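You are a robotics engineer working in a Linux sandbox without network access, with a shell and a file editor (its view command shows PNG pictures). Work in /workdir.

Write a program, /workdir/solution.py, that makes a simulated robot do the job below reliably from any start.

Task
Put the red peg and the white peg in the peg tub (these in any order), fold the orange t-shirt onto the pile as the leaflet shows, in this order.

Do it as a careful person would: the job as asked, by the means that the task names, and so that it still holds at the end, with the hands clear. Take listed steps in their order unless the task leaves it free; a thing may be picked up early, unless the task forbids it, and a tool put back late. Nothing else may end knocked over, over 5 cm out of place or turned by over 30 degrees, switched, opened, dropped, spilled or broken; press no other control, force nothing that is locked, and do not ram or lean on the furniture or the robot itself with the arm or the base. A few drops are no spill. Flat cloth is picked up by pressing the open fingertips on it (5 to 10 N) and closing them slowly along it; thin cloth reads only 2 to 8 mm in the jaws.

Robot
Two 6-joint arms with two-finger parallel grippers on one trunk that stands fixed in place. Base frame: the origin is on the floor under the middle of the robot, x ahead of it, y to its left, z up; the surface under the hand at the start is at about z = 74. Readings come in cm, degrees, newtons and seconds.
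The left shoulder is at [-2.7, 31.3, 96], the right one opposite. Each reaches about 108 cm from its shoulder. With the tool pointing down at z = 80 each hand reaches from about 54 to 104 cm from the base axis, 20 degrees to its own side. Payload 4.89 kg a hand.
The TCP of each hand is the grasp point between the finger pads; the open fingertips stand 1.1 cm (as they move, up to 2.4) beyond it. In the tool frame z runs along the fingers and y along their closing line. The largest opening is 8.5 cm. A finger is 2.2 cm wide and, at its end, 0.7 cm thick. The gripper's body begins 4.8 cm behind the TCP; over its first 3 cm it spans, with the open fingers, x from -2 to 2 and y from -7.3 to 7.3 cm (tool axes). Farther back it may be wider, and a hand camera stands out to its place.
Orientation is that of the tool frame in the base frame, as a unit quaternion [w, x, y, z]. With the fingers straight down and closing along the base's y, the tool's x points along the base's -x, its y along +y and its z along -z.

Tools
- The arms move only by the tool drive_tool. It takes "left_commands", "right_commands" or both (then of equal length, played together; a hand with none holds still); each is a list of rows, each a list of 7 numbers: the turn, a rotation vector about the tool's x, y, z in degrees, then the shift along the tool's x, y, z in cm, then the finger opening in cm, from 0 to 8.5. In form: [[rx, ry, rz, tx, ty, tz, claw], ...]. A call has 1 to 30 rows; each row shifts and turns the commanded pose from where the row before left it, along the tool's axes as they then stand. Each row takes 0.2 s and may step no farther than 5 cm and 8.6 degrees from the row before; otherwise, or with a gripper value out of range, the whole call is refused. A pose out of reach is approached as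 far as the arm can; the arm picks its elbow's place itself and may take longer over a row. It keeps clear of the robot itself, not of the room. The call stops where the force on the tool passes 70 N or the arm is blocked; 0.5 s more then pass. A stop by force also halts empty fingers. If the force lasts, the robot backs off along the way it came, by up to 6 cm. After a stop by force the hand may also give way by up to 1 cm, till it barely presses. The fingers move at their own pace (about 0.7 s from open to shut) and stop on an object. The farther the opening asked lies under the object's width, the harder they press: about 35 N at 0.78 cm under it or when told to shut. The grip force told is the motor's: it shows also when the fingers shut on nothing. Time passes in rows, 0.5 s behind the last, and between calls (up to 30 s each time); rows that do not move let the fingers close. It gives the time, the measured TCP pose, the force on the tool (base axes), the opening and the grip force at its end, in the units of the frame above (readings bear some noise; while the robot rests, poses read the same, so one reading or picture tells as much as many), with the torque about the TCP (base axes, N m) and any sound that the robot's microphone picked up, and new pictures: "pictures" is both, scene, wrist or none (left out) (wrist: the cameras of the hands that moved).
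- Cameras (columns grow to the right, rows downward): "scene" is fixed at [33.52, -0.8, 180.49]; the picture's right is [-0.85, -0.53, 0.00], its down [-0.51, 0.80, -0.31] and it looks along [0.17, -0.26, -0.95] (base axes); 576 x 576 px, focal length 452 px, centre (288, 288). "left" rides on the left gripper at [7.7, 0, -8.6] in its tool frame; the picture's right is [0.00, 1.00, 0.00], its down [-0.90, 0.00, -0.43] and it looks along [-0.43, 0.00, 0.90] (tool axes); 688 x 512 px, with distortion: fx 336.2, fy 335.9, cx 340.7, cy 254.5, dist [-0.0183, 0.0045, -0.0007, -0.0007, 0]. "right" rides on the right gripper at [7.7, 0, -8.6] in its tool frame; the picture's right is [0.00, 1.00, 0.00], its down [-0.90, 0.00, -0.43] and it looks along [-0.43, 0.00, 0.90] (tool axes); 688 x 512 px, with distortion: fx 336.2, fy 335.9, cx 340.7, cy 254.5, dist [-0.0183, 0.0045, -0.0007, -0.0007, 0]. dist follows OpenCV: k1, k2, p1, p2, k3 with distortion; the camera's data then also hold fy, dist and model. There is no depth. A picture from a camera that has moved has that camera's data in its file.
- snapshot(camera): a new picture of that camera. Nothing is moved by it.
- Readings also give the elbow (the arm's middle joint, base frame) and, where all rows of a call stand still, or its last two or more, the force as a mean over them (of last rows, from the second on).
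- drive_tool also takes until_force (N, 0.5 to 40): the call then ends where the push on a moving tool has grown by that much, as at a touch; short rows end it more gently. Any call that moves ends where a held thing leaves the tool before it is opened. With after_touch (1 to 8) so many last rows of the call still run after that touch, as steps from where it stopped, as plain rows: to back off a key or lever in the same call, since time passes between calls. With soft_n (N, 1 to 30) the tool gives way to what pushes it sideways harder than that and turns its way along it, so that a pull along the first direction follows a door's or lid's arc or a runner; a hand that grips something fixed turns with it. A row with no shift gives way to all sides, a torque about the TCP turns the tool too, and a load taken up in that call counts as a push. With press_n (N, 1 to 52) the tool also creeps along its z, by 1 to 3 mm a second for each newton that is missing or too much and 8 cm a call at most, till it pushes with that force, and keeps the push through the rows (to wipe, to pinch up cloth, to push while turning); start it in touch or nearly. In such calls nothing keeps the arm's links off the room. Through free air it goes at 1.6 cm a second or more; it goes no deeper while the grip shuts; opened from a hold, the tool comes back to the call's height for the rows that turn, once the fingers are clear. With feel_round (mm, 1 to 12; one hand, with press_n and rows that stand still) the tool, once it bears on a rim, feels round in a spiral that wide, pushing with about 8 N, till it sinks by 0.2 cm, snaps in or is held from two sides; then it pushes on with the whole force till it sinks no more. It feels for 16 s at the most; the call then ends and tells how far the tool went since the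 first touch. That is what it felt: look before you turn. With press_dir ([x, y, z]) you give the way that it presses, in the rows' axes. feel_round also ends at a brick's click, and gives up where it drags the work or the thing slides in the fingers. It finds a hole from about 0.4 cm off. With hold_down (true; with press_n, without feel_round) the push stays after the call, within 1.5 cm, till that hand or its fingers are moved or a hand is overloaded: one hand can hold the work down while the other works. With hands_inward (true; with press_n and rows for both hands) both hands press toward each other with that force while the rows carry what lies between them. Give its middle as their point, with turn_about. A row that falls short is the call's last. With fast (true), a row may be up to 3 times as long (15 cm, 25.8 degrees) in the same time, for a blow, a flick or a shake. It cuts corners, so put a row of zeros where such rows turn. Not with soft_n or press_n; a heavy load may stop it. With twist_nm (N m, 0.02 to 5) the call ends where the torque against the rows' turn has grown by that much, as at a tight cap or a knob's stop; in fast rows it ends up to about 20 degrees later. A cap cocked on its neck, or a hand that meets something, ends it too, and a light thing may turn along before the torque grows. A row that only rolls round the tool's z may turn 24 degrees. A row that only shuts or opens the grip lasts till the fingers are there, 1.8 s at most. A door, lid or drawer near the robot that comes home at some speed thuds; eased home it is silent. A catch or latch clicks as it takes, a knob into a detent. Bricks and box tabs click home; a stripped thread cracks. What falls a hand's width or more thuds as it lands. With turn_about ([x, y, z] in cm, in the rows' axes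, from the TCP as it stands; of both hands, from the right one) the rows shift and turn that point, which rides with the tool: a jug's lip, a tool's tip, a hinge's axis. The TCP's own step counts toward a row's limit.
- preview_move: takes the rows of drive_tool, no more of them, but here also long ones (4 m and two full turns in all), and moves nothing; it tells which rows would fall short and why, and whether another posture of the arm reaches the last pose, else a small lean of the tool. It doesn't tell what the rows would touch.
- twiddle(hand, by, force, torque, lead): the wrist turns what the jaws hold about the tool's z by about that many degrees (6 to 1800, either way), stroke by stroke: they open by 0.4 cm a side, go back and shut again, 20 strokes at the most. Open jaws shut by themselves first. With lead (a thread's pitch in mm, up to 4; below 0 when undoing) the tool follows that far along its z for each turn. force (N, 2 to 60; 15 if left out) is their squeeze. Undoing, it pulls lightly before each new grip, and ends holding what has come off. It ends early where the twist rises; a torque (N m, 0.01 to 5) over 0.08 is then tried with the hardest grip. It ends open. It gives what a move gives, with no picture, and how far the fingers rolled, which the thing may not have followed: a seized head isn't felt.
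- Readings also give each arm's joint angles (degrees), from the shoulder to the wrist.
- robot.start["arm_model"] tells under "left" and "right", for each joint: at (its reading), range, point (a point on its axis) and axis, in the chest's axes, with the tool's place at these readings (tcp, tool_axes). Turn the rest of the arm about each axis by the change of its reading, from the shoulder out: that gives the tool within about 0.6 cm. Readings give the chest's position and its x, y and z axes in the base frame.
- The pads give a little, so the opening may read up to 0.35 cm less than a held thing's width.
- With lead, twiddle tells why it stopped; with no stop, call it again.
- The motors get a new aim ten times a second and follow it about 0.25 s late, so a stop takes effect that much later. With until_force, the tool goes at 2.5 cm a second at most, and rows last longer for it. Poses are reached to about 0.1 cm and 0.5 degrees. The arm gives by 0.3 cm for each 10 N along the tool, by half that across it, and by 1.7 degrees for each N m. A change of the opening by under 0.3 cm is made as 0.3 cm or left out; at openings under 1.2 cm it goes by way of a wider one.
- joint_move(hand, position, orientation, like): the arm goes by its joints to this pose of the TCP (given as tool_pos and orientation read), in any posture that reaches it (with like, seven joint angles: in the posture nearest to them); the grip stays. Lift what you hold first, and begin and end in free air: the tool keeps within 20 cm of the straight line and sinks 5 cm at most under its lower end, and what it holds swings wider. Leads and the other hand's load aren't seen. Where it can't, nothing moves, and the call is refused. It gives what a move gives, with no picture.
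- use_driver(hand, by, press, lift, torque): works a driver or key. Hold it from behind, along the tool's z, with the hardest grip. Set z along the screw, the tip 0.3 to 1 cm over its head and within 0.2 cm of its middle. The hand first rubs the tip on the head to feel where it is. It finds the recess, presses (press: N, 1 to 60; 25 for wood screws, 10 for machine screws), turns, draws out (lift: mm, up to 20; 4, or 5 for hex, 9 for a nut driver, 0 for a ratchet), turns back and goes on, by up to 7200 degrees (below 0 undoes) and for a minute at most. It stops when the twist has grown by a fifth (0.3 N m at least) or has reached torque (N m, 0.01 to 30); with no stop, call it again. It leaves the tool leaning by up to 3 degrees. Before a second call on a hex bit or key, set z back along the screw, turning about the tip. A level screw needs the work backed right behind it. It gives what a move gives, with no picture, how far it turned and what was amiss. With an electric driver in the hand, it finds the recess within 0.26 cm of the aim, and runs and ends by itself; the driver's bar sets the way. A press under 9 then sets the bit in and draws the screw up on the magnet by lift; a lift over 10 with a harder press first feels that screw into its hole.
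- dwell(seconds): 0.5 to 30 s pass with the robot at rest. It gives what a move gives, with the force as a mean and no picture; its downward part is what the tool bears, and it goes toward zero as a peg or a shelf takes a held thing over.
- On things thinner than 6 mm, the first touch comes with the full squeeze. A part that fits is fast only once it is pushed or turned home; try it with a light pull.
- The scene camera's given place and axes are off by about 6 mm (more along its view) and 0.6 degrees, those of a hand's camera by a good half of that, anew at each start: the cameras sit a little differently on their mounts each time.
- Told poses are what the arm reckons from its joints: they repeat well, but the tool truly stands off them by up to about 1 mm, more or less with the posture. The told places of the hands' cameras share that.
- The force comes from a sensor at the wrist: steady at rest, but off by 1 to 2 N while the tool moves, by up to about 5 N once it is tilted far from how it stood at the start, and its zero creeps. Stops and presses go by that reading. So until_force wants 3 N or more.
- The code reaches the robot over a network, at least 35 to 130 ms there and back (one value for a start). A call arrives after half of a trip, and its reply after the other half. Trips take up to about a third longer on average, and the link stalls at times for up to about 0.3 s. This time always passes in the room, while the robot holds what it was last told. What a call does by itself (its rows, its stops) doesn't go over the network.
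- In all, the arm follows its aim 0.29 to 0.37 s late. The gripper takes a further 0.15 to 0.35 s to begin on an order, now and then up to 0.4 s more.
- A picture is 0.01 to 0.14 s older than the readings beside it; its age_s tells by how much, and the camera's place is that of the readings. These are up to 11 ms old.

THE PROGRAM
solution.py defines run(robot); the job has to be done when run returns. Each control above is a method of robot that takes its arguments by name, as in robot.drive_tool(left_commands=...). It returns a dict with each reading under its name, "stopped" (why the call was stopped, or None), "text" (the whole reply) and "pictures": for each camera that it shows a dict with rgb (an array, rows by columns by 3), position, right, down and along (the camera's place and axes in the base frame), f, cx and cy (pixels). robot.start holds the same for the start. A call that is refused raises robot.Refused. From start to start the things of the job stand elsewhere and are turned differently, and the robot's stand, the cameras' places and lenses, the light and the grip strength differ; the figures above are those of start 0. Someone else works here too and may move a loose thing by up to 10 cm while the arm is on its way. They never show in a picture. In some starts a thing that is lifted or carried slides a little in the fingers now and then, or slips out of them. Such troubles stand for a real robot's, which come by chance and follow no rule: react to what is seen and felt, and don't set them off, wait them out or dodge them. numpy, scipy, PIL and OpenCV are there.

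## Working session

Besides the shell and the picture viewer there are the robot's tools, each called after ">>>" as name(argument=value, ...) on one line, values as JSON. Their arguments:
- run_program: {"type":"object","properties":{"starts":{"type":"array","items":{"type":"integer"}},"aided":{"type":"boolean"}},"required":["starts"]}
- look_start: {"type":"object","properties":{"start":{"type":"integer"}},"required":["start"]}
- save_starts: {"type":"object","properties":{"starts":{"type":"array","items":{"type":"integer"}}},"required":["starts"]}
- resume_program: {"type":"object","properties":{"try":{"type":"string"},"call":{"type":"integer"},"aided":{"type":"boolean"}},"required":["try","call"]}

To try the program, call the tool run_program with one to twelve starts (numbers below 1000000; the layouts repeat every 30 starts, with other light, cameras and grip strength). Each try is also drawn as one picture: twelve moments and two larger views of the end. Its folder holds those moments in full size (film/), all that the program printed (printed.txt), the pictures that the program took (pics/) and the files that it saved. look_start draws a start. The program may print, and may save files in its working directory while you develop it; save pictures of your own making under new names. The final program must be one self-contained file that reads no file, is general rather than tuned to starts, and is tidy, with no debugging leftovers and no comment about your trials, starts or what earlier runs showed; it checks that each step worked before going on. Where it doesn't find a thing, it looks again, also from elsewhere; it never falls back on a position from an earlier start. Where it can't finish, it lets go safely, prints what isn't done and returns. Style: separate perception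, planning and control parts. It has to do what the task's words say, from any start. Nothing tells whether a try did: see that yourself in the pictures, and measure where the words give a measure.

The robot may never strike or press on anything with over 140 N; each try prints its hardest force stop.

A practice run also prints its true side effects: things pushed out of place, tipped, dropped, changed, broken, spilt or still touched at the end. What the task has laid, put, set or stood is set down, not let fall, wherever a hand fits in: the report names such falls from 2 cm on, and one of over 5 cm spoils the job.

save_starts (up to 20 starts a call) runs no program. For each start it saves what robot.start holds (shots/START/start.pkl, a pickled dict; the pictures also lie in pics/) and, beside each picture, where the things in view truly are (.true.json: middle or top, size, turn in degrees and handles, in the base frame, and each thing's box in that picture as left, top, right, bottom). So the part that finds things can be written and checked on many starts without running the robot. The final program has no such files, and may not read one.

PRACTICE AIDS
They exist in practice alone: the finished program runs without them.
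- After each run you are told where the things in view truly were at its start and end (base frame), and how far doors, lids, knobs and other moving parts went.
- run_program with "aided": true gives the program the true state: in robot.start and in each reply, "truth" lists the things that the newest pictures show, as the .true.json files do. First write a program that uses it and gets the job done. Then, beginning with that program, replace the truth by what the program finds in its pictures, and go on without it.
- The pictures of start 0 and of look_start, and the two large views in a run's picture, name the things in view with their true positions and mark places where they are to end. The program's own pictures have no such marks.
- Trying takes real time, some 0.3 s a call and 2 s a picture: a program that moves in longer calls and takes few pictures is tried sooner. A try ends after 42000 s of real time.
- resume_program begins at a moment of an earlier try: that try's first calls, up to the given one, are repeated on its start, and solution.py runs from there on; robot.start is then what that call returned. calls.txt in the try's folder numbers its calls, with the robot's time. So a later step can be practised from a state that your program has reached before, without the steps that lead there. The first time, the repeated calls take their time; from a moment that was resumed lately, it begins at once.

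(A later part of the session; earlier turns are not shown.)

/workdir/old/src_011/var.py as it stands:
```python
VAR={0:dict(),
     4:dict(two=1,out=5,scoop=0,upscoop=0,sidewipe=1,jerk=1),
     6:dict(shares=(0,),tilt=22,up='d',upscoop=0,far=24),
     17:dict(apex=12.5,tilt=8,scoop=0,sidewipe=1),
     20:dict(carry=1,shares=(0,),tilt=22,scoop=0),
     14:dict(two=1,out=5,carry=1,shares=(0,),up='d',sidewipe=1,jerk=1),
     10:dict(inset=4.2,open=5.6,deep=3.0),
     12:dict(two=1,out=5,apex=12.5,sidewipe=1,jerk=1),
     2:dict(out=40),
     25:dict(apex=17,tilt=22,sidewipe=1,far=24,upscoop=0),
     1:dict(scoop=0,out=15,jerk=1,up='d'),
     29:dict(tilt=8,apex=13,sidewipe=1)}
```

```bash
cd /workdir; cat src/50_job.py
```

```text
# ---------------------------------------------------------------- control: the job

# The gap between the arms and how far outward an idle one rests, tried in this order.
CAUTION = ((2.5, 40), (4.0, 15), (5.5, 65))
HEAP_SIZE = np.array([3.5, 3.5]), 10
LEAFLET = Box(Frame(np.array([70., 25.]), 0), np.array([15., 32.]), 27)
PACE = {'rise': {}, 'lift': {}, 'spread': {'until_force': 3}, 'back': {'step': 3, 'rest': 4}, 'swing': {'fast': True},
        'hoist': {'step': 3.5}, 'carry': {'step': 3.5, 'rest': 2}, 'lay': {'step': 3.5}}


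class Job:
    def __init__(self, robot):
        self.hands = Hands(robot)
        self.arms = {hand: Arm(hand, self.hands.frame) for hand in HANDS}
        self.boxes, self.tried = {}, []
        self.pile_place = self.place = self.middle = None

    # ---- moving and looking

    def checked(self, search, legs_of):
        """What search finds with the least caution that the robot's preview accepts, else the first it finds."""
        first = None
        for gap, outward in CAUTION:
            found = search(Router(self.arms, list(self.boxes.values()), gap, outward), self.hands.spots())
            if found and self.hands.can_follow(legs_of(found)):
                return found
            first = first or found
            if not first and outward == CAUTION[1][1]:
                break
        return first

    def go(self, goals):
        """Takes the empty hands to goals, or to rest. Tells whether there was a way."""
        legs = self.checked(lambda router, start: router.travel(start, goals), lambda legs: legs)
        if legs:
            self.hands.follow(legs['travel'], opening=dict.fromkeys(goals, 8.5))
        return bool(legs)

    def approach(self, moves):
        """Plans the best of the moves and takes the hands over its holds."""
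        moves = list(moves)
        plan = self.checked(lambda router, start: router.best_plan(start, moves), lambda plan: plan.legs)
        if plan is None:
            raise Trouble('it is out of reach')
        self.hands.follow(plan.legs['travel'], opening={hand: hold.opening for hand, hold in plan.move.holds.items()})
        return plan

    def view(self, centre, radius, height, hands=HANDS):
        """A picture of a disc by a hand's camera, or None."""
        hands = sorted(hands, key=lambda hand: self.arms[hand].distance(centre))
        for hand, spot in Router(self.arms, [], *CAUTION[0]).viewpoints(hands, np.asarray(centre), radius, height):
            if self.go({hand: spot}):
                return self.hands.picture(hand)
        return None

    def look(self, name, find, centre, radius, height=0.0, hands=HANDS):
        """What find makes of a picture of a disc; failing that, of pictures from farther off and from either side."""
        for wider, eyes in ((0, hands), (6, hands[:1]), (6, hands[-1:]), (14, hands)):
            picture = self.view(centre, radius + wider, height, eyes)
            found = None if picture is None else find(picture)
            if found is not None:
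                return found
        raise Trouble(f'the {name} was not found')

    @staticmethod
    def repeat(name, look, done, act, tries, seen=None):
        """Looks and acts in turn till the step is seen to be done, or so many times; gives what was seen last."""
        seen = look() if seen is None else seen
        for _ in range(tries):
            if done(seen):
                break
            try:
                act(seen)
            except Trouble as trouble:
                print(f'{name}: {trouble}')
            seen = look()
        return seen

    def until(self, name, look, done, act, tries, seen=None):
        """The same for a step without which the job can't go on."""
        seen = self.repeat(name, look, done, act, tries, seen)
        if not done(seen):
            raise Trouble(f'{name} did not work')
        return seen

    # ---- the table

    def set_frame(self, inner):
        """Works from now on in a frame that is given in the present one."""
        frame = Frame(self.hands.frame.outer(inner.origin), self.hands.frame.angle + inner.angle)
        self.pile_place = inner.local(self.pile_place)
        self.place = self.place._replace(frame=Frame(inner.local(self.place.frame.origin), 0))
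        self.hands.set_frame(frame)
        self.arms = {hand: Arm(hand, frame) for hand in HANDS}

    def survey(self):
        for outward in (40, 65, 15):
            self.go({hand: arm.rest(outward) for hand, arm in self.arms.items()})
            layout = find_layout(self.hands.picture('scene'))
            if layout:
                break
        else:
            raise Trouble('the pile and the shirt were not found')
        self.pile_place, heap, frame = layout
        self.place = Place(Frame(heap, 0), 20, 0.8)
        self.set_frame(frame)
        self.boxes = {'leaflet': LEAFLET, 'heap': Box(self.place.frame, *HEAP_SIZE)}
        about = self.pile_place[0] + np.array([-4.5, 4.5])
        self.set_frame(self.look('edge of the table',
                                 lambda picture: table_frame(picture, self.pile_place, 0, 4, about), (8, 5), 26))
        self.see_pile()

    def see_pile(self):
        pile = self.look('pile', lambda picture: find_pile(picture, self.pile_place), self.pile_place, 16, PILE_HEIGHT)
        self.boxes['pile'], self.pile_place = pile, pile.frame.origin
        return pile

    def see_tub(self):
        """The tub, and the colours of the pegs that are in it."""
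        def find(picture):
            tub = find_tub(picture, near)
            return tub and (tub, [colour for colour in PEGS if peg_in_tub(picture, colour, tub)])

        if 'tub' in self.boxes:
            near = self.boxes['tub'].frame.origin
        else:
            near = self.pile_place + [22, 0]
            near = self.look('tub', find, near, 22, TUB_HEIGHT)[0].frame.origin
        self.boxes['tub'], pegs = self.look('tub', find, near, 11, TUB_HEIGHT)
        return self.boxes['tub'], pegs

    # ---- the pegs

    def see_pegs(self, colours):
        """The frames of those pegs that are found, each with the height of what it lies on: the pile or the table."""
        pile, tub = self.boxes['pile'], self.boxes['tub']
        round_pile = [pile.frame.outer(place) for place in ((16, 0), (0, 14), (0, -14), (16, 16), (16, -16))]
        for centre, radius in [(pile.frame.origin, 13), *((place, 15) for place in round_pile), (pile.frame.origin, 18)]:
            picture, pegs = self.view(centre, radius, PILE_HEIGHT), {}
            for colour, floor in product(colours, (0.0, PILE_HEIGHT)) if picture else ():
                peg = find_peg(picture, colour, centre, radius, floor)
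                if peg and (pile.distance(peg.origin) == 0) == (floor > 0) and tub.distance(peg.origin) > 0:
                    pegs[colour] = peg, floor
            if pegs:
                return pegs
        raise Trouble(f'the {colours[0]} peg was not found')

    def move_peg(self, colours, tub):
        """Moves the peg that has been tried least."""
        pegs = self.see_pegs(colours)
        colour = min(pegs, key=self.tried.count)
        self.tried.append(colour)
        peg, floor = pegs.pop(colour)
        plan = self.approach(peg_moves(peg, floor, [other for other, _ in pegs.values()], tub, PEGS[colour]))
        ((hand, hold),), legs = plan.move.holds.items(), plan.legs
        opening = hold.opening
        try:
            self.hands.follow(legs['down'], until_force=5)
            there = find_peg(self.hands.picture(hand), colour, peg.origin, 1.5, floor, peg.angle + np.array([-8, 0, 8]))
            if there is None or self.hands.spots()[hand][2] > floor + 1.0:
                raise Trouble('the peg is not between the fingers')
            self.hands.grip({hand: [0.8] * 3})
            if not 1.1 < self.hands.width(hand) < 2.3:
                raise Trouble('the fingers did not get the peg')
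            self.carry_peg(hand, legs, tub)
            opening = self.hands.width(hand) + 0.9
        finally:
            self.hands.let_go([hand], opening, 9)

    def carry_peg(self, hand, legs, tub):
        """Lowers the peg into the tub; if the tub isn't there any more, back to where it was taken."""
        self.hands.follow(legs['carry'])
        shift = tub_shift(self.hands.picture(hand), tub)
        if shift is None or np.linalg.norm(shift) < 2:
            self.hands.follow(legs['lower'], until_force=5)
            if self.hands.spots()[hand][2] < 2.8:
                return
        self.hands.follow({hand: legs['carry'][hand][::-1]})
        self.hands.follow(legs['down'], until_force=5)
        raise Trouble('the way into the tub is not free')

    def stow_pegs(self):
        def move_next(seen):
            tub, stowed = seen
            self.move_peg([colour for colour in PEGS if colour not in stowed], tub)

        self.until('stowing the pegs', self.see_tub, lambda seen: len(seen[1]) == len(PEGS), move_next, 9)

    # ---- the shirt

    def see_shirt(self, hands=HANDS):
        """The points that the shirt covers."""
        frame, radius, height = self.place
        return self.look('shirt', lambda picture: find_shirt(picture, frame.origin, height), frame.origin, radius,
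                         height, hands)

    def measure(self, straight, guide=None):
        return Outline(self.see_shirt(), self.place.frame.angle, straight, guide)

    def has_cloth(self, hand, hold):
        if self.hands.width(hand) < hold.least:
            return False
        if not hold.sweeps:
            return True
        spot = self.hands.spots()[hand]
        return left_behind(self.hands.picture(hand), Frame(spot[:2], hold.closing), PILE_HEIGHT * (spot[2] > 3)) < 1.2

    def take_hold(self, plan):
        """Pinches the cloth. A hand that did not get it well lets go and tries again, harder."""
        holds = plan.move.holds
        for harder in (0, 3, 6):
            if harder:
                self.hands.let_go(holds, 2.5, 3)
                self.hands.follow({hand: plan.legs['travel'][hand][-1:] for hand in holds},
                                  opening={hand: hold.opening for hand, hold in holds.items()})
            self.hands.follow({hand: plan.legs['down'][hand] for hand in holds}, step=3.1)
            self.hands.pinch(holds, harder)
            if any(self.hands.width(hand) > 1.9 for hand in holds):
                raise Trouble('the fingers got more than the shirt')
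            holds = {hand: hold for hand, hold in holds.items() if not self.has_cloth(hand, hold)}
            if not holds:
                return
        if any(hold.sweeps or self.hands.width(hand) < NO_CLOTH for hand, hold in holds.items()):
            raise Trouble('the fingers did not get the cloth')

    def handle(self, moves, **checks):
        """Pinches the cloth, does the best of the moves and lets go; after trouble, where it took hold.
        A check is made after the leg of its name, and may change the legs that are still to come."""
        plan = self.approach(moves)
        holds, legs = plan.move.holds, {name: leg for name, leg in plan.legs.items() if name != 'travel'}
        try:
            self.take_hold(plan)
            for name in plan.move.legs:
                if name == 'wipe':
                    self.hands.wipe(legs[name], plan.move.release)
                    break
                self.hands.follow(legs[name], **PACE[name])
                if name != 'lay' and any(self.hands.width(hand) < NO_CLOTH for hand in holds):
                    raise Trouble('the cloth slipped out')
                if name in checks:
                    checks[name](plan.move, legs)
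            self.place = plan.move.result
        except Trouble:
            self.hands.retrace(list(legs.values()))
            raise
        finally:
            self.hands.let_go(holds, max(3.6, plan.move.release), 7)

    def keep_span(self, _, legs):
        """Makes the hands keep a little less than the span at which they stopped."""
        spots = self.hands.spots()
        more = spots['left'][1] - spots['right'][1] - 0.5 - SLEEVE_SPAN
        legs['lay'] = shifted(legs['lay'], {hand: [0, SIDE[hand] * more / 2] for hand in HANDS})

    def narrow_strip(self, move, legs):
        """Draws the flap on where the folded shirt is still wider than the pile."""
        way, more = towards(move.mark.angle), {}
        for hand, spot in self.hands.spots(move.holds).items():
            width = strip_width(self.hands.picture(hand), Frame(spot[:2], move.mark.angle + 90))
            more[hand] = np.clip(1.4 * np.nan_to_num(width - 2 * self.boxes['pile'].half[1] - 1), 0, 4.5) * way
        if np.abs(list(more.values())).max() > 0.6:
            self.hands.follow({hand: spots[-1:] for hand, spots in shifted(legs['lay'], more).items()}, step=1.5)
            legs['wipe'] = shifted(legs['wipe'], more)

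    def aim_hem(self, move, legs):
        """Shifts the rest of the hem's way by as much as the collar lies off its mark."""
        shift = collar_shift([self.hands.picture(hand) for hand in HANDS], move.mark)
        for name in ('lay', 'wipe') if shift is not None else ():
            legs[name] = shifted(legs[name], dict.fromkeys(HANDS, shift))

    def open_heap(self, points):
        self.boxes['heap'] = Box(Frame(points.mean(0), 0), *HEAP_SIZE)
        self.handle([*sleeve_moves(points, self.middle),
                     *(replace(move, penalty=60) for move in fetch_moves(points, self.middle))], spread=self.keep_span)
        del self.boxes['heap']

    def lay_flat(self):
        """Opens the heap and swings the shirt out till it lies smooth, or at last with no more than a pleat."""
        def see():
            return common(*(self.see_shirt((hand,)) for hand in HANDS)) if 'heap' in self.boxes else self.see_shirt()

        def is_flat(points, slack=0.0):
            try:
                return Outline(points, 0, 22.5).lies_open(slack)
            except Trouble:
                return False

        def shake_out(points):
            if is_heap(points):
                return self.open_heap(points)
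            self.boxes.pop('heap', None)
            reach = min(arm.distance((36, self.middle + 10)) for arm in self.arms.values())
            return self.handle(hem_moves(points, self.middle, np.interp(reach, [97, 102, 108], [4.6, 3.5, 2.2])))

        points = self.repeat('laying the shirt flat', see, is_flat, shake_out, 4)
        points = self.until('laying the shirt flat', see, lambda seen: is_flat(seen, 1.0), shake_out, 3, points)
        near = self.place.frame.origin
        if self.look('shirt', lambda picture: find_print(picture, near), near, *self.place[1:]):
            raise Trouble('the shirt has come to lie print up')
        return Outline(points, 0, 22.5)

    def fold_sides(self, shirt):
        """The right side first; if the left one is out of reach of both hands, the shirt is drawn over in that fold.
        Each fold is measured by the other side."""
        def fold(side, half_width, pull, see, seen, **checks):
            def act(now):
                self.handle(side_moves(now, side, half_width, body, self.things(), pull), **checks)

            return self.until('folding a side in', see, lambda now: not flap_places(now, side, half_width), act, 4, seen)

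        half, body = self.boxes['pile'].half[1] - 0.5, shirt.width / 2
        router = Router(self.arms, list(self.boxes.values()), *CAUTION[0])
        plan = router.best_plan(self.hands.spots(), side_moves(shirt, 1, half, body, [], 0, alone=False))
        room = shirt.frame.origin[1] - half - self.left_of_things() - 2
        shirt = fold(-1, half, room if room > 3 and (plan is None or plan.cost > 30) else 0,
                     lambda: self.measure(22.5, (0, body)).head_for_neck(), shirt.head_for_neck())
        crease = shirt.side_line(-1)
        fold(1, half + np.clip(half + np.polyval(crease, 20), -1.2, 1.2) / 2, 0, lambda: self.measure(22.5, crease), shirt,
             lay=self.narrow_strip)

    def things(self):
        return [self.boxes['pile'], self.boxes['tub']]

    def left_of_things(self):
        return max(self.boxes['pile'].corners[:, 1].max(), self.boxes['tub'].corners[:, 1].max() - 1.8)

    def fold_hem(self):
        """The farther off the shirt lies, the nearer its fold is drawn, if need be over the table's edge."""
        def fold(shirt):
            far = max(self.arms[hand].distance((27, shirt.middle.origin[1] + SIDE[hand] * CARRY_SIDE)) for hand in HANDS)
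            self.handle(hem_up_moves(shirt, np.interp(far, [83, 93], [3.5, -5.5])), hoist=self.aim_hem)

        length = 2 * self.boxes['pile'].half[0]
        self.until('folding the hem up', lambda: self.measure(35), lambda shirt: shirt.length < length + 5, fold, 3)

    def see_packet(self):
        """The folded shirt and its outline. One that hangs over the edge is taken to be as long as the pile."""
        frame, radius, height = self.place
        points, face_up = self.look('shirt', lambda picture: find_packet(picture, frame.origin, height), frame.origin,
                                    radius, height)
        shirt, pile = Outline(points, frame.angle, 19), self.boxes['pile']
        if np.abs([shirt.length, shirt.width] - 2 * pile.half).max() > 6:
            raise Trouble('the shirt has come unfolded')
        floor = pile.height if pile.distance(shirt.middle.origin) == 0 else 0.0
        length = 2 * pile.half[0] - 0.3 if shirt.frame.origin[0] < 0 else shirt.length
        return Packet(Frame(shirt.frame.outer([shirt.length - length / 2, 0]), shirt.frame.angle), length,
                      shirt.collar_tips(CARRY_SIDE) + [length - shirt.length, 0], floor, face_up), shirt

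    def carry_on(self, packet):
        """Carries the folded shirt onto the pile or, where the hands can't turn it so far at once, half the way."""
        def best(begin, end):
            return router.best_plan(self.hands.spots(), carry_moves(begin, end))

        pile = self.boxes['pile']
        goal = packet._replace(frame=pile.frame, floor=pile.height, face_up=True)
        router = Router(self.arms, list(self.boxes.values()), *CAUTION[0])
        direct = best(packet, goal)
        ways = [(direct.cost, goal)] if direct else []
        for face_up, frame in product((True,) if packet.face_up else (True, False),
                                      halfway_places(packet, self.arms, self.things())[:5]):
            penalty = 10 if face_up else 35
            cost = min([cost for cost, _ in ways], default=np.inf)
            place = packet._replace(frame=frame, floor=0.0, face_up=face_up)
            onward = cost > penalty + 35 and not packet.floor and best(place, goal)
            first = onward and penalty + onward.cost < cost and best(packet, place)
            if first:
                ways.append((penalty + onward.cost + first.cost, place))
        if not ways:
            raise Trouble('it is out of reach')
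        self.handle(carry_moves(packet, min(ways, key=lambda way: way[0])[1]))

    def stack(self):
        pile = self.see_pile()
        seen = self.until('turning the shirt over', self.see_packet, lambda seen: seen[0].face_up and seen[0].floor,
                          lambda seen: self.carry_on(seen[0]), 5)
        _, shirt = self.repeat('squaring the shirt', self.see_packet, lambda seen: edge_misfit(seen[1], pile) < 2.3,
                               lambda seen: self.carry_on(seen[0]), 2, seen)
        if faults(shirt, pile):
            raise Trouble('the shirt is folded, but ' + ' and '.join(faults(shirt, pile)))

    def fold_shirt(self):
        self.see_pile()
        self.middle = max(self.left_of_things() + 24.8, self.arms['left'].base[1] - 64)
        self.fold_sides(self.lay_flat())
        self.fold_hem()
        self.stack()


PEGS = {'white': -1, 'red': 1}


def run(robot):
    job = Job(robot)
    to_do = {'put the pegs in the tub': job.stow_pegs, 'fold the shirt onto the pile': job.fold_shirt}
    try:
        job.survey()
        for name, step in list(to_do.items()):
            step()
            del to_do[name]
    except Trouble as trouble:
        print(f'Not done: {"; ".join(to_do)} ({trouble}).')
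    try:
        job.go({})
    except Trouble as trouble:
        print(f'The hands could not be drawn back ({trouble}).')
```

```bash
cd /workdir; cat src/30_routes.py src/40_control.py
```

```text
# ---------------------------------------------------------------- planning: routes for the arms

TRAVEL_HEIGHT = 20.0
# Shut fingers that read less than this hold nothing.
NO_CLOTH = 0.07
PITCHES = np.arange(-52, 53, 4.0)
# Leans, outward from the shoulder and across: a moderate one any way, a strong one only outward.
LEANS = np.array([(i + j / 2, j * 0.866) for i, j in product(range(-7, 8), repeat=2)]) * 11.0
LEANS = LEANS[np.linalg.norm(LEANS, axis=1) < np.where(LEANS[:, 0] > 1.7 * np.abs(LEANS[:, 1]), 73, 51)]

Stage = namedtuple('Stage', 'spots cost centres radii steady')
Choice = namedtuple('Choice', 'cost yaw skew keys')
# Where a thing is to be looked for: a disc round a frame's origin, at some height.
Place = namedtuple('Place', 'frame radius height')


@dataclass
class Key:
    """A place that the fingertips pass, turned by so much since the hold; as the cloth is flipped over
    (from 0 to 1), so is the hold's skew. The planner picks the lean: any ('free'), one about the
    closing line ('level') or the wished one ('fixed'). It keeps the nearer to the wish the keener the key is,
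    and changes it the less the steadier the key is."""
    point: np.ndarray
    height: float
    turn: float = 0.0
    flip: float = 0.0
    wish: np.ndarray = (0.0, 0.0)
    mode: str = 'free'
    steady: float = 1.0
    fast: bool = False
    keen: float = 1.0


@dataclass
class Hold:
    """A place where a hand takes hold, the heading along which it closes, and by how much that may be skewed.
    With a tilt, the finger on the side of that heading stands lower than the other; with a scoop,
    that finger makes all the way as they close. A pinch presses with the force and should read the least width;
    one that sweeps should leave no cloth behind that finger."""
    point: np.ndarray
    height: float
    closing: float
    opening: float
    slack: float = 45.0
    tilt: float = 0.0
    scoop: bool = False
    hover: float = 6.0
    force: float = 7.0
    least: float = NO_CLOTH
    sweeps: bool = False

    def key(self, above, steady):
        return Key(self.point, self.height + above, wish=-self.tilt * towards(self.closing), mode='level', steady=steady,
                   keen=5 if self.sweeps and not above else 1)


@dataclass
class Move:
    """One way to do a step: a hold for each hand, the named legs that follow (name: hand: keys),
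    where it leaves the thing, how much less it is liked than the best way, the mark that it aims at,
    and how wide the fingers stand as they wipe."""
    holds: dict
    legs: dict
    result: Place
    penalty: float = 0.0
    mark: Frame = None
    release: float = 2.5


@dataclass
class Plan:
    """A move with the spots of each hand for each leg, beginning with 'travel' and 'down'."""
    move: Move
    legs: dict
    cost: float


class Router:
    """Finds yaws and leans that keep both arms in reach, a gap apart and clear of the boxes.
    A hand with nothing to do rests so far outward."""

    def __init__(self, arms, boxes, gap, outward):
        self.arms, self.boxes, self.gap, self.outward = arms, boxes, gap, outward

    def options(self, hand, key, yaw):
        """The spots that serve a key, with their costs and spheres."""
        arm, wish, across = self.arms[hand], np.asarray(key.wish, float), towards(yaw + 90)
        leans = {'fixed': wish[None], 'level': PITCHES[:, None] * towards(yaw) + wish @ across * across,
                 'free': LEANS @ Frame(0, arm.bearing(key.point)).axes}[key.mode]
        spots = np.column_stack([np.tile([*key.point, key.height, yaw], (len(leans), 1)), leans])
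        cost, centres, radii = arm.posture(spots, FAST_SPAN if key.fast else EASY_SPAN)
        cost += key.keen * (np.linalg.norm(leans - wish, axis=1) / 30) ** 2
        bulk, reach = centres[:, :-FINGER_SPHERES], radii[:-FINGER_SPHERES]
        hits = bulk[:, :, 2] < reach + 1.0
        for box in self.boxes:
            hits |= np.hypot(box.distance(bulk[:, :, :2]), np.maximum(0, bulk[:, :, 2] - box.height)) < reach + 0.7
        fine = np.isfinite(cost) & ~hits.any(1)
        return Stage(spots[fine], cost[fine], centres[fine], radii, key.steady)

    @staticmethod
    def change(before, after):
        leans = (Frame(0, stage.spots[0, 3]).local(stage.spots[:, 4:]) for stage in (before, after))
        return after.steady * (cdist(*leans) / 20) ** 2

    def alone(self, stages):
        """The least cost of one arm's way if the other arm weren't there."""
        if any(len(stage.spots) == 0 for stage in stages):
            return np.inf
        cost = stages[0].cost
        for before, after in zip(stages, stages[1:]):
            cost = (cost[:, None] + self.change(before, after)).min(0) + after.cost
        return cost.min()

    def crowding(self, left, right):
        """What each pair of the two arms' spots costs by their nearness."""
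        (p, p_squared), (q, q_squared) = ((np.float32(c), np.float32((c * c).sum(-1))) for c in
                                          (left.centres.transpose(1, 0, 2), right.centres.transpose(1, 0, 2)))
        gap = np.full((len(left.spots), len(right.spots)), np.inf, np.float32)
        for centres, squared, radius in zip(p, p_squared, np.float32(left.radii)):
            apart = np.sqrt(np.abs(squared[:, None] + q_squared[:, None] - 2 * centres @ q.transpose(0, 2, 1)))
            gap = np.minimum(gap, (apart - np.float32(right.radii)[:, None, None]).min(0) - radius)
        return np.where(gap < self.gap, np.inf, (np.maximum(0, self.gap + 3 - gap) / 2) ** 2)

    def together(self, left, right, bound):
        """The cheapest ways of both arms through their stages, if under the bound: the cost and each arm's spots."""
        cost, trail = np.zeros((1, 1)), []
        for k in range(1, len(left)):
            by_left = cost.T[None] + self.change(left[k - 1], left[k]).T[:, None]
            by_right = by_left.min(2)[:, None] + self.change(right[k - 1], right[k]).T[None]
            trail.append((by_left.argmin(2), by_right.argmin(2)))
            cost = by_right.min(2) + left[k].cost[:, None] + right[k].cost + self.crowding(left[k], right[k])
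            if not cost.min() < bound:
                return np.inf, None
        i, j = np.unravel_index(cost.argmin(), cost.shape)
        spots = []
        for k in range(len(left) - 1, 0, -1):
            spots.append((left[k].spots[i], right[k].spots[j]))
            from_left, from_right = trail[k - 1]
            j = from_right[i, j]
            i = from_left[i, j]
        return cost.min(), dict(zip(HANDS, np.array(spots[::-1]).transpose(1, 0, 2)))

    def untwist(self, tips, sense):
        """Places that take two hands round each other, from tips till each is on its own side."""
        line = tips[0, :2] - tips[1, :2]
        twist = wrap(heading(line) - self.arms['left'].ahead - 90)
        if abs(twist) > 150 and twist * sense < 0:
            twist += 360 * sense
        count = int(max(0, abs(twist) - 45) / 18 + 0.99)
        middle, height = tips[:, :2].mean(0), np.maximum(tips[:, 2], TRAVEL_HEIGHT)
        places = [np.column_stack([tips[:, :2], height])] if count or (tips[:, 2] < 13).any() else []
        for k in range(1, count + 1):
            half = towards(heading(line) - np.sign(twist) * 18 * k) * max(np.linalg.norm(line) / 2, min(13, 7 + 1.5 * k))
            places.append(np.column_stack([[middle + half, middle - half], height]))
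        return places

    def way(self, start, goal, sense):
        """Places of both hands' fingertips between start and goal."""
        first, last = self.untwist(start, sense), self.untwist(goal, sense)[::-1]
        p, q = ([start] + first)[-1], (last + [goal])[0]
        count = max(2, int(np.linalg.norm(q - p, axis=1).max() / 14) + 1)
        between = [p + (q - p) * k / count for k in range(1, count)]
        for place in between:
            place[:, 2] = np.maximum(place[:, 2], TRAVEL_HEIGHT)
        return np.array(first + between + last)

    def ranked(self, hand, start, way, choices):
        """The five best of one arm's choices, each with its least cost, its own cost and its stages."""
        first = choices[0].keys[0]
        gone = np.cumsum(np.linalg.norm(np.diff([start[:3], *way, [*first.point, first.height]], axis=0), axis=1) + 3)
        found = []
        for cost, yaw, skew, keys in choices:
            work = [self.options(hand, key, yaw + key.turn - 2 * skew * key.flip) for key in keys]
            if np.isfinite(self.alone(work)):
                yaws = start[3] + (yaw - start[3]) * gone / gone[-1]
                stages = [Stage(start[None], np.zeros(1), None, None, 1.0)]
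                stages += [self.options(hand, Key(tip[:2], tip[2], steady=0.5), y) for tip, y in zip(way, yaws)]
                found.append((cost + self.alone(stages + work), cost, stages + work))
        return sorted((entry for entry in found if np.isfinite(entry[0])), key=lambda entry: entry[0])[:5]

    def solve(self, start, choices, names, bound=np.inf):
        """The cost and the spots for each leg; names tells to which leg each of the choices' keys belongs."""
        best = (bound, None)
        here = np.array([start[hand][:3] for hand in HANDS])
        goal = np.array([[*choices[hand][0].keys[0].point, choices[hand][0].keys[0].height] for hand in HANDS])
        for way in {way.tobytes(): way for way in (self.way(here, goal, sense) for sense in (1, -1))}.values():
            ranked = [self.ranked(hand, start[hand], way[:, k], choices[hand]) for k, hand in enumerate(HANDS)]
            for left, right in sorted(product(*ranked), key=lambda pair: pair[0][0] + pair[1][0])[:10]:
                if left[0] + right[0] > best[0] - 1:
                    break
                cost, spots = self.together(left[2], right[2], best[0] - left[1] - right[1])
                if cost + left[1] + right[1] < best[0]:
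                    labels = np.array(['travel'] * len(way) + names)
                    best = (cost + left[1] + right[1],
                            {name: {hand: spots[hand][labels == name] for hand in HANDS} for name in dict.fromkeys(labels)})
        return best

    @staticmethod
    def staying(spot, count=1):
        return [Choice(0.0, spot[3], 0.0, [Key(spot[:2], spot[2], wish=spot[4:], mode='fixed', steady=0.5)] * count)]

    def travel(self, start, goals):
        """The legs that take the empty hands to goals, and a hand without one to rest; None if there are none."""
        choices = {hand: self.staying(goals.get(hand, self.arms[hand].rest(self.outward))) for hand in HANDS}
        return self.solve(start, choices, ['travel'])[1]

    @staticmethod
    def refined(move):
        """The legs with keys put into their long stretches, but for those that go at a set pace."""
        last = {hand: hold.key(0, 1) for hand, hold in move.holds.items()}
        legs = {}
        for name, leg in move.legs.items():
            legs[name] = {hand: [] for hand in leg}
            for keys in zip(*leg.values()):
                length = max(np.hypot(np.linalg.norm(key.point - last[hand].point), key.height - last[hand].height)
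                             + abs(key.turn - last[hand].turn) / 8 for hand, key in zip(leg, keys))
                count = 1 if keys[0].fast or keys[0].steady >= 30 else int(length / 12) + 1
                for hand, key in zip(leg, keys):
                    lines = {field: np.linspace(getattr(last[hand], field), getattr(key, field), count + 1)
                             for field in ('point', 'height', 'turn', 'flip', 'wish')}
                    legs[name][hand] += [replace(key, **{field: line[k] for field, line in lines.items()})
                                         for k in range(1, count + 1)]
                    last[hand] = key
        return legs

    def plan(self, start, move, bound=np.inf):
        """A plan for the move that costs less than the bound, or None."""
        legs = self.refined(move)
        names = ['travel', 'down'] + [name for name, leg in legs.items() for _ in next(iter(leg.values()))]
        choices = {hand: self.staying(arm.rest(self.outward), len(names)) for hand, arm in self.arms.items()}
        for hand, hold in move.holds.items():
            keys = [hold.key(hold.hover, 0.5), hold.key(0, 30)] + [key for leg in legs.values() for key in leg[hand]]
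            bearing, choices[hand] = self.arms[hand].bearing(hold.point), []
            for skew, quarter in product(np.unique(np.linspace(-hold.slack, hold.slack, 7)), (90, -90)):
                roll = wrap(hold.closing + quarter + skew - bearing)
                cost = (5 * skew / max(hold.slack, 30)) ** 2 + (roll / 130) ** 2
                choices[hand].append(Choice(cost, bearing + roll, skew, keys))
        cost, spots = self.solve(start, choices, names, bound - move.penalty)
        if spots is None:
            return None
        for name in spots.keys() - {'travel'}:
            spots[name] = {hand: spots[name][hand] for hand in move.holds}
        return Plan(move, spots, cost + move.penalty)

    def best_plan(self, start, moves):
        """The best plan for any of the moves, or None. A move is skipped once an easy plan for a better one is found."""
        best = None
        for move in sorted(moves, key=lambda move: move.penalty):
            if best is None or best.cost > move.penalty + 8:
                best = self.plan(start, move, best.cost if best else np.inf) or best
        return best

    def viewpoints(self, hands, centre, radius, height):
        """Hands and spots from which the hand's camera sees a disc over its fingers, the steepest first."""
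        for lean, hand in product((-10, 0, 8, 16, 24, 32, 40), hands):
            yaw = self.arms[hand].bearing(centre)
            spot = np.array([0, 0, 0, yaw, *(lean * towards(yaw))])
            tcp, turn = tool_poses(spot)
            slant = np.radians(lean + 10.5)
            away = max(24, radius * (2.5 * np.cos(slant) + np.sin(slant)))
            camera = np.append(centre - away * np.sin(slant) * towards(yaw), height + away * np.cos(slant))
            spot[:3] = camera - turn[0] @ HAND_CAMERA - tcp[0]
            spot[2] = max(spot[2], 14)
            if self.arms[hand].posture(spot)[0][0] < 1:
                yield hand, spot


# ---------------------------------------------------------------- control: the hands


class Hands:
    """Drives the arms through spots and takes pictures, in the work frame."""

    def __init__(self, robot):
        self.robot = robot
        self.reading = robot.start
        self.frame = Frame(np.zeros(2), 0.0)
        self.yaw = dict.fromkeys(HANDS, 0.0)
        self.opening = {hand: min(8.5, robot.start[hand + '_width']) for hand in HANDS}

    def set_frame(self, frame):
        self.yaw = {hand: yaw + self.frame.angle - frame.angle for hand, yaw in self.yaw.items()}
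        self.frame = frame

    def pose(self, hand):
        w, x, y, z = self.reading[hand + '_orientation']
        turn = Rotation.from_euler('z', -self.frame.angle, degrees=True) * Rotation.from_quat([x, y, z, w])
        return self.frame.place(self.reading[hand + '_tool_pos']), turn.as_matrix()

    def spots(self, hands=HANDS):
        return {hand: spot_of(*self.pose(hand), self.yaw[hand]) for hand in hands}

    def width(self, hand):
        return self.reading[hand + '_width']

    def steps(self, tracks, step, turn):
        """The tracks cut into steps that fit a row, the same number for each hand."""
        last, cut = self.spots(tracks), {hand: [] for hand in tracks}
        for goals in zip(*tracks.values()):
            for count in range(1, 200):
                lines = [np.linspace(last[hand], goal, count + 1) for hand, goal in zip(tracks, goals)]
                if all(np.linalg.norm(np.diff(p, axis=0), axis=1).max() <= step
                       and Rotation.from_matrix(t[:-1].transpose(0, 2, 1) @ t[1:]).magnitude().max() <= np.radians(turn)
                       for p, t in map(tool_poses, lines)):
                    break
            for hand, line in zip(tracks, lines):
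                cut[hand] += list(line[1:])
                last[hand] = line[-1]
        return cut

    def rows(self, hand, spots, opening):
        position, turn = self.pose(hand)
        rows = []
        for p, t in zip(*tool_poses(np.array(spots))):
            spin = Rotation.from_matrix(turn.T @ t).as_rotvec(degrees=True)
            rows.append([*map(float, spin), *map(float, turn.T @ (p - position)), float(opening)])
            position, turn = p, t
        return rows

    def can_follow(self, legs):
        """Whether the robot's own preview finds the legs in reach."""
        tracks = {hand: [spot] for hand, spot in self.spots().items()}
        for leg in legs.values():
            count = len(next(iter(leg.values())))
            for hand, track in tracks.items():
                track += list(leg[hand]) if hand in leg else track[-1:] * count
        chosen = np.unique(np.linspace(len(tracks['left']) - 1, 1, 30).round().astype(int))
        rows = {hand + '_commands': self.rows(hand, np.array(track)[chosen], self.opening[hand])
                for hand, track in tracks.items()}
        try:
            text = self.robot.preview_move(**rows)['text']
        except self.robot.Refused:
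            return True
        shortfalls = re.findall(r'short by ([\d.]+) cm and ([\d.]+) degrees', text)
        return all(float(cm) < 0.8 and float(degrees) < 4 for cm, degrees in shortfalls)

    def drive(self, rows, **how):
        try:
            self.reading = self.robot.drive_tool(**{hand + '_commands': rows[hand] for hand in rows}, **how)
        except self.robot.Refused as refusal:
            raise Trouble(f'a move was refused: {refusal}') from None
        for hand in rows:
            self.opening[hand] = rows[hand][-1][6]
        return self.reading['stopped']

    def follow(self, tracks, opening=None, step=4.9, rest=0, **how):
        """Goes through the spots. Tells whether it ended on a touch that was asked for."""
        cut = self.steps(tracks, *((14.9, 25.5) if how.get('fast') else (step, 8.5)))
        rows = {}
        for hand, spots in cut.items():
            spots += spots[-1:] * rest
            rows[hand] = self.rows(hand, spots, (opening or {}).get(hand, self.opening[hand]))
        count = len(next(iter(rows.values())))
        for first in range(0, count, 30):
            stopped = self.drive({hand: rows[hand][first:first + 30] for hand in rows}, **how)
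            for hand, spots in cut.items():
                near = spots[(first + min(count, first + 30)) // 2 if stopped else min(count, first + 30) - 1]
                self.yaw[hand] = spot_of(*self.pose(hand), near[3])[3]
            if stopped and 'until_force' in how and 'as much as was asked' in stopped:
                return True
            if stopped:
                raise Trouble(f'a move was stopped: {stopped}')
        for hand, spot in self.spots(cut).items():
            if np.linalg.norm((spot - cut[hand][-1])[:3]) > 2.0:
                raise Trouble(f'the {hand} hand fell short')
        return False

    def grip(self, openings):
        """Rows that only move the fingers; openings: hand: one opening for each row."""
        if self.drive({hand: [[0.0] * 6 + [float(w)] for w in openings[hand]] for hand in openings}):
            raise Trouble(f'the grip was stopped: {self.reading["stopped"]}')

    def pinch(self, holds, harder):
        """Presses the open fingertips on the cloth and closes them slowly along it; the tool follows a little later."""
        widest = max(hold.opening for hold in holds.values())
        still, count = int(3 + 0.9 * widest), max(4, int(widest / 0.75))
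        shut = np.clip((np.arange(still + count + 2) + 1 - still) / count, 0, 1)
        shares = np.diff(np.interp(np.arange(len(shut) + 1) - 1.75, np.arange(len(shut)), shut))
        rows = {}
        for hand, hold in holds.items():
            turn = self.pose(hand)[1]
            closing = towards(hold.closing + wrap(heading(turn[:, 1]) - hold.closing, 180))
            sink = np.sin(np.radians(hold.tilt)) + 0.06 * hold.sweeps
            way = -turn.T @ np.append(hold.scoop * closing, sink) * hold.opening / 2
            rows[hand] = [[0.0] * 3 + list(map(float, way * share)) + [float(hold.opening * (1 - part))]
                          for share, part in zip(shares, shut)]
        if self.drive(rows, press_n=max(hold.force for hold in holds.values()) + harder):
            raise Trouble(f'the pinch was stopped: {self.reading["stopped"]}')

    def wipe(self, tracks, opening):
        """Frees the cloth, and opens the fingers on while they stroke it."""
        self.grip({hand: [2.5] * 2 for hand in tracks})
        self.follow(tracks, opening=dict.fromkeys(tracks, opening), step=1.5)

    def let_go(self, hands, opening, rise):
        self.grip({hand: [opening] * 2 for hand in hands})
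        self.follow({hand: [spot + [0, 0, rise, 0, 0, 0]] for hand, spot in self.spots(hands).items()})

    def retrace(self, legs):
        """Goes back to where the legs begin, from the spot of theirs that is nearest."""
        tracks = {hand: np.concatenate([leg[hand] for leg in legs]) for hand in legs[0]}
        off = sum(np.linalg.norm(tracks[hand][:, :3] - spot[:3], axis=1) for hand, spot in self.spots(tracks).items())
        self.follow({hand: track[max(0, off.argmin() - 1)::-1] for hand, track in tracks.items()}, step=3.5)

    def picture(self, camera):
        """A new picture, with its camera's place and axes in the work frame."""
        picture = dict(self.robot.snapshot(camera=camera)['pictures'][camera])
        picture.update({axis: self.frame.direction(picture[axis]) for axis in ('right', 'down', 'along')},
                       position=self.frame.place(picture['position']), on_hand=camera in HANDS)
        return picture
```

```bash
cd /workdir; cat dev/instr.py dev/var.py dev/mk.sh dev/mockall.sh dev/ed.py
```

```text
# ---- dev only
import time, pickle, traceback
LOG=open('log.txt','w'); T0=time.time()
def print(*a):
    LOG.write(' '.join(str(x) for x in a)+'\n'); LOG.flush()
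def r1(x): return np.round(np.array(x,float),1).tolist()
CAP=30000
class Cap(Exception): pass
_drive=Hands.drive
def drive(s,rows,**how):
    st=_drive(s,rows,**how); S=s.spots(rows)
    print(f"  t={s.reading['time']:.1f} real={time.time()-T0:.0f} n={len(next(iter(rows.values())))} {how or ''} {'STOP '+str(st) if st else ''}",*[f"{h[0]}:{r1(S[h])} w={s.width(h)} F={s.reading[h+'_wrist_force']}" for h in rows])
    if time.time()-T0>CAP and not MOCK: raise Cap()
    return st
Hands.drive=drive
NPIC=[0]; TRUTH={}; TAG=['survey']; V={}
SHORT={'stowing the pegs':'peg','spreading the sleeves':'s1','laying the shirt flat':'s2','folding a side in':'s3','folding the hem up':'s4','turning the shirt over':'s5','tucking a side in':'s3t','squaring the shirt':'s6'}
def picture(s,camera,name=''):
    r=s.robot.snapshot(camera=camera); p=dict(r['pictures'][camera])
    p.update({axis:s.frame.direction(p[axis]) for axis in ('right','down','along')},position=s.frame.place(p['position']),on_hand=camera in HANDS)
    tr={}
    for o in r.get('truth') or []:
        d={k:(s.frame.place(v) if k in('centre','neck','top') else [s.frame.place(c) for c in v] if k.endswith('corners') else v-s.frame.angle if k=='yaw' else v) for k,v in o.items()}
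        n=o['name']
        if 'centre' not in o: n+=' top'
        elif n.startswith('folded'): n='pile' if o['centre'][2]>76 else 'pile0'
        tr[n]=d
    TRUTH.update(tr); NPIC[0]+=1; name=SHORT.get(TAG[0],TAG[0])+name; print('   picture',NPIC[0],name,camera)
    if 'orange t-shirt' in tr and name[0]=='s' and name!='survey': print('   truth',name,{k:(r1(v) if k!='lies_open' else v) for k,v in tr['orange t-shirt'].items() if k not in('name','box')})
    if not MOCK: pickle.dump(dict(p,truth=tr,frame=(s.frame.origin,s.frame.angle),time=r.get('time'),spots=s.spots()),open(f'p{NPIC[0]:03d}_{name}_{camera}.pkl','wb'))
    return p
Hands.picture=picture; MOCK=[]
def hook(cls,name):
    def deco(f):
        old=getattr(cls,name); setattr(cls,name,lambda s,*a,**k:f(old,s,*a,**k))
    return deco
@hook(Hands,'can_follow')
def _(old,s,legs):
    pm=s.robot.preview_move; said=[]
    class R:
        Refused=s.robot.Refused
        def preview_move(_,**k):
            try: r=pm(**k)
            except R.Refused as e: print('   PREVIEW refused',e); raise
            if 'every row is in reach' not in r['text']: print('   PREVIEW',r['text'][:700])
            return r
    robot,s.robot=s.robot,R()
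    try: return old(s,legs)
    finally: s.robot=robot
@hook(Router,'best_plan')
def _(old,s,start,moves):
    t=time.time(); p=old(s,start,moves)
    print('   plan',SHORT.get(TAG[0],TAG[0]),s.gap,*(('cost',round(p.cost,1),'pen',round(p.move.penalty,1),{h[0]:r1([*k.point,k.closing]) for h,k in p.move.holds.items()},'to',r1([*p.move.result.frame.origin,p.move.result.frame.angle])) if p else ('NONE',)),f'{time.time()-t:.1f}s'); LAST[0]=p or LAST[0]; return p
LAST=[None]
@hook(Job,'approach')
def _(old,s,moves):
    p=old(s,moves); LAST[0]=p
    if MOCK: MOCK[0].planned(p,s)
    return p
@hook(Hands,'pinch')
def _(old,s,hands,harder):
    if V.get('pics',1) and not MOCK:
        for h in hands: s.picture(h,'x0')
    ok=old(s,hands,harder)
    if V.get('pics',1) and not MOCK:
        for h in hands: s.picture(h,'x1')
    return ok
@hook(Hands,'let_go')
def _(old,s,hands,opening,rise):
    if V.get('pics',1) and not MOCK and TAG[0][:4]!='stow':
        for h in hands: s.picture(h,'x2')
    old(s,hands,opening,rise)
    if MOCK: MOCK[0].done(LAST[0],s)
@hook(Hands,'follow')
def _(old,s,tracks,*a,**k):
    r=old(s,tracks,*a,**k)
    if not MOCK and LAST[0] and tracks is LAST[0].legs.get('swing'): s.picture('scene','swing')
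    return r
_lb=left_behind
def left_behind(*a):
    r=0 if MOCK else _lb(*a); print('   LEFT BEHIND',round(r,1)); return r
_sw=strip_width
def strip_width(*a):
    r=np.nan if MOCK else _sw(*a); print('STRIP',round(r,1)); return r
_cs=collar_shift
def collar_shift(pics,collar):
    r=None if MOCK else _cs(pics,collar); print('AIM',r1(collar.origin),r1(collar.angle),'shift',r is not None and r1(r)); return r
@hook(Job,'measure')
def _(old,s,*a,**k):
    o=old(s,*a,**k); r,l=extents(o.points,0,np.arange(2,o.length-1,4.))
    print('MEAS',SHORT.get(TAG[0],TAG[0]),r1(o.frame.origin),round(o.frame.angle,1),'len',r1(o.length),'\n     left',r1(l),'\n     right',r1(r)); return o
@hook(Outline,'head_for_neck')
def _(old,s):
    a=s.frame.angle; o=old(s); print('NECK',r1(o.frame.origin),round(o.frame.angle,1),'turn',round(o.frame.angle-a,1)); return o
@hook(Job,'see_packet')
def _(old,s):
    k,o=old(s); P=s.boxes['pile']; st=np.arange(2,o.length-1,4.); W=s.place.frame
    print('MEAS',SHORT.get(TAG[0],TAG[0]),'up',k.face_up,'floor',k.floor,'at',r1(o.middle.origin),r1(o.frame.angle),'off goal',r1(W.local(o.middle.origin)),r1(wrap(o.frame.angle-W.angle)),'len',r1(o.length),'tips',r1(k.tips),*(['misfit',r1(edge_misfit(o,P)),faults(o,P)] if k.floor else []),'\n     left',r1(o.edge(1,st)),'\n     right',r1(-o.edge(-1,st))); return k,o
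@hook(Job,'see_pile')
def _(old,s):
    p=old(s); print('PILE',r1(p.frame.origin),r1(p.frame.angle),r1(2*p.half),'true',*([r1(TRUTH['pile']['centre']),r1(wrap(TRUTH['pile']['yaw']+90,180))] if 'pile' in TRUTH else [])); return p
@hook(Job,'see_pegs')
def _(old,s,cs):
    r=old(s,cs)
    for c,(p,f) in r.items(): T=TRUTH.get(c+' peg'); print('PEG',c,r1(p.origin),r1(p.angle),f,'true',*([r1(T['centre']),r1(T['yaw'])] if T else []))
    return r
@hook(Job,'survey')
def _(old,s):
    old(s); k=min(LAY,key=lambda k:np.linalg.norm(s.hands.frame.outer(s.place.frame.origin)-LAY[k][3])+np.linalg.norm(s.hands.frame.outer(s.pile_place)-LAY[k][4]))
    V.update(VAR.get(k,{})); print('LAYOUT',k,V,'frame',r1(s.hands.frame.angle),'arms',[r1(a.base[:2]) for a in s.arms.values()])
_run=run
def run(robot):
    try: _run(robot)
    except Cap: print('CAPPED')
    except Exception: print(traceback.format_exc())
    print('END')
@hook(Router,'plan')
def _(old,s,start,move,*a):
    p=old(s,start,move,*a)
    if V.get('verbose'): print('      try',SHORT.get(TAG[0],TAG[0]),round(move.penalty,1),{h[0]:r1([*k.point,k.closing]) for h,k in move.holds.items()},p and round(p.cost,1))
    return p
@hook(Router,'plan')
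def _(old,s,start,move,*a):
    p=old(s,start,move,*a)
    if V.get('why')==SHORT.get(TAG[0]) and p is None:
        legs=s.refined(move)
        for hand,hold in move.holds.items():
            keys=[hold.key(hold.hover,.5),hold.key(0,30)]+[k for l in legs.values() for k in l[hand]]
            for q in (90,-90):
                b=s.arms[hand].bearing(hold.point); y=b+wrap(hold.closing+q-b)
                print('        why',round(move.penalty,1),hand,round(y),[len(s.options(hand,k,y+k.turn).spots) for k in keys])
    return p

_repeat=Job.repeat
def repeat(name,*a,**k):
    TAG[0]=name; return _repeat(name,*a,**k)
Job.repeat=staticmethod(repeat)
@hook(Job,'open_heap')
def _(old,s,p):
    TAG[0]='spreading the sleeves'
    try: return old(s,p)
    finally: pass
_hm=hem_moves
def hem_moves(*a):
    TAG[0]='laying the shirt flat'; return _hm(*a)
VAR={}
cd /workdir
python3 -c "
import pickle
L=pickle.load(open('dev/layouts.pkl','rb'))
print('LAY=',{k:(float(v['th']),round(float(v['a0']),1),round(float(v['b0']),1),v['T']['orange t-shirt']['centre'][:2],v['T']['pile']['centre'][:2],v['T']['pile']['yaw']) for k,v in L.items()})" > /tmp/lay.py
cat src/[1-5]*.py dev/instr.py /tmp/lay.py dev/var.py "$@" > ${OUT:-solution.py}
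cd /workdir; OUT=/tmp/mocksol.py bash dev/mk.sh
printf '%s\n' "$@" | OMP_NUM_THREADS=1 xargs -P2 -n1 python3 -W ignore dev/mock2.py 2>&1 | cut -c1-260
def sub(f,a,b,n=1):
    s=open(f).read(); assert s.count(a)>=1,(f,a); open(f,'w').write(s.replace(a,b) if n==0 else s.replace(a,b,n))
def between(f,a,b,new):
    s=open(f).read(); i=s.index(a); j=s.index(b,i) if b else len(s); open(f,'w').write(s[:i]+new+s[j:])
G,P,R,M,C,J=['/workdir/src/'+x for x in ('10_geometry.py','20_perception.py','30_routes.py','35_moves.py','40_control.py','50_job.py')]
I='/workdir/dev/instr.py'
```

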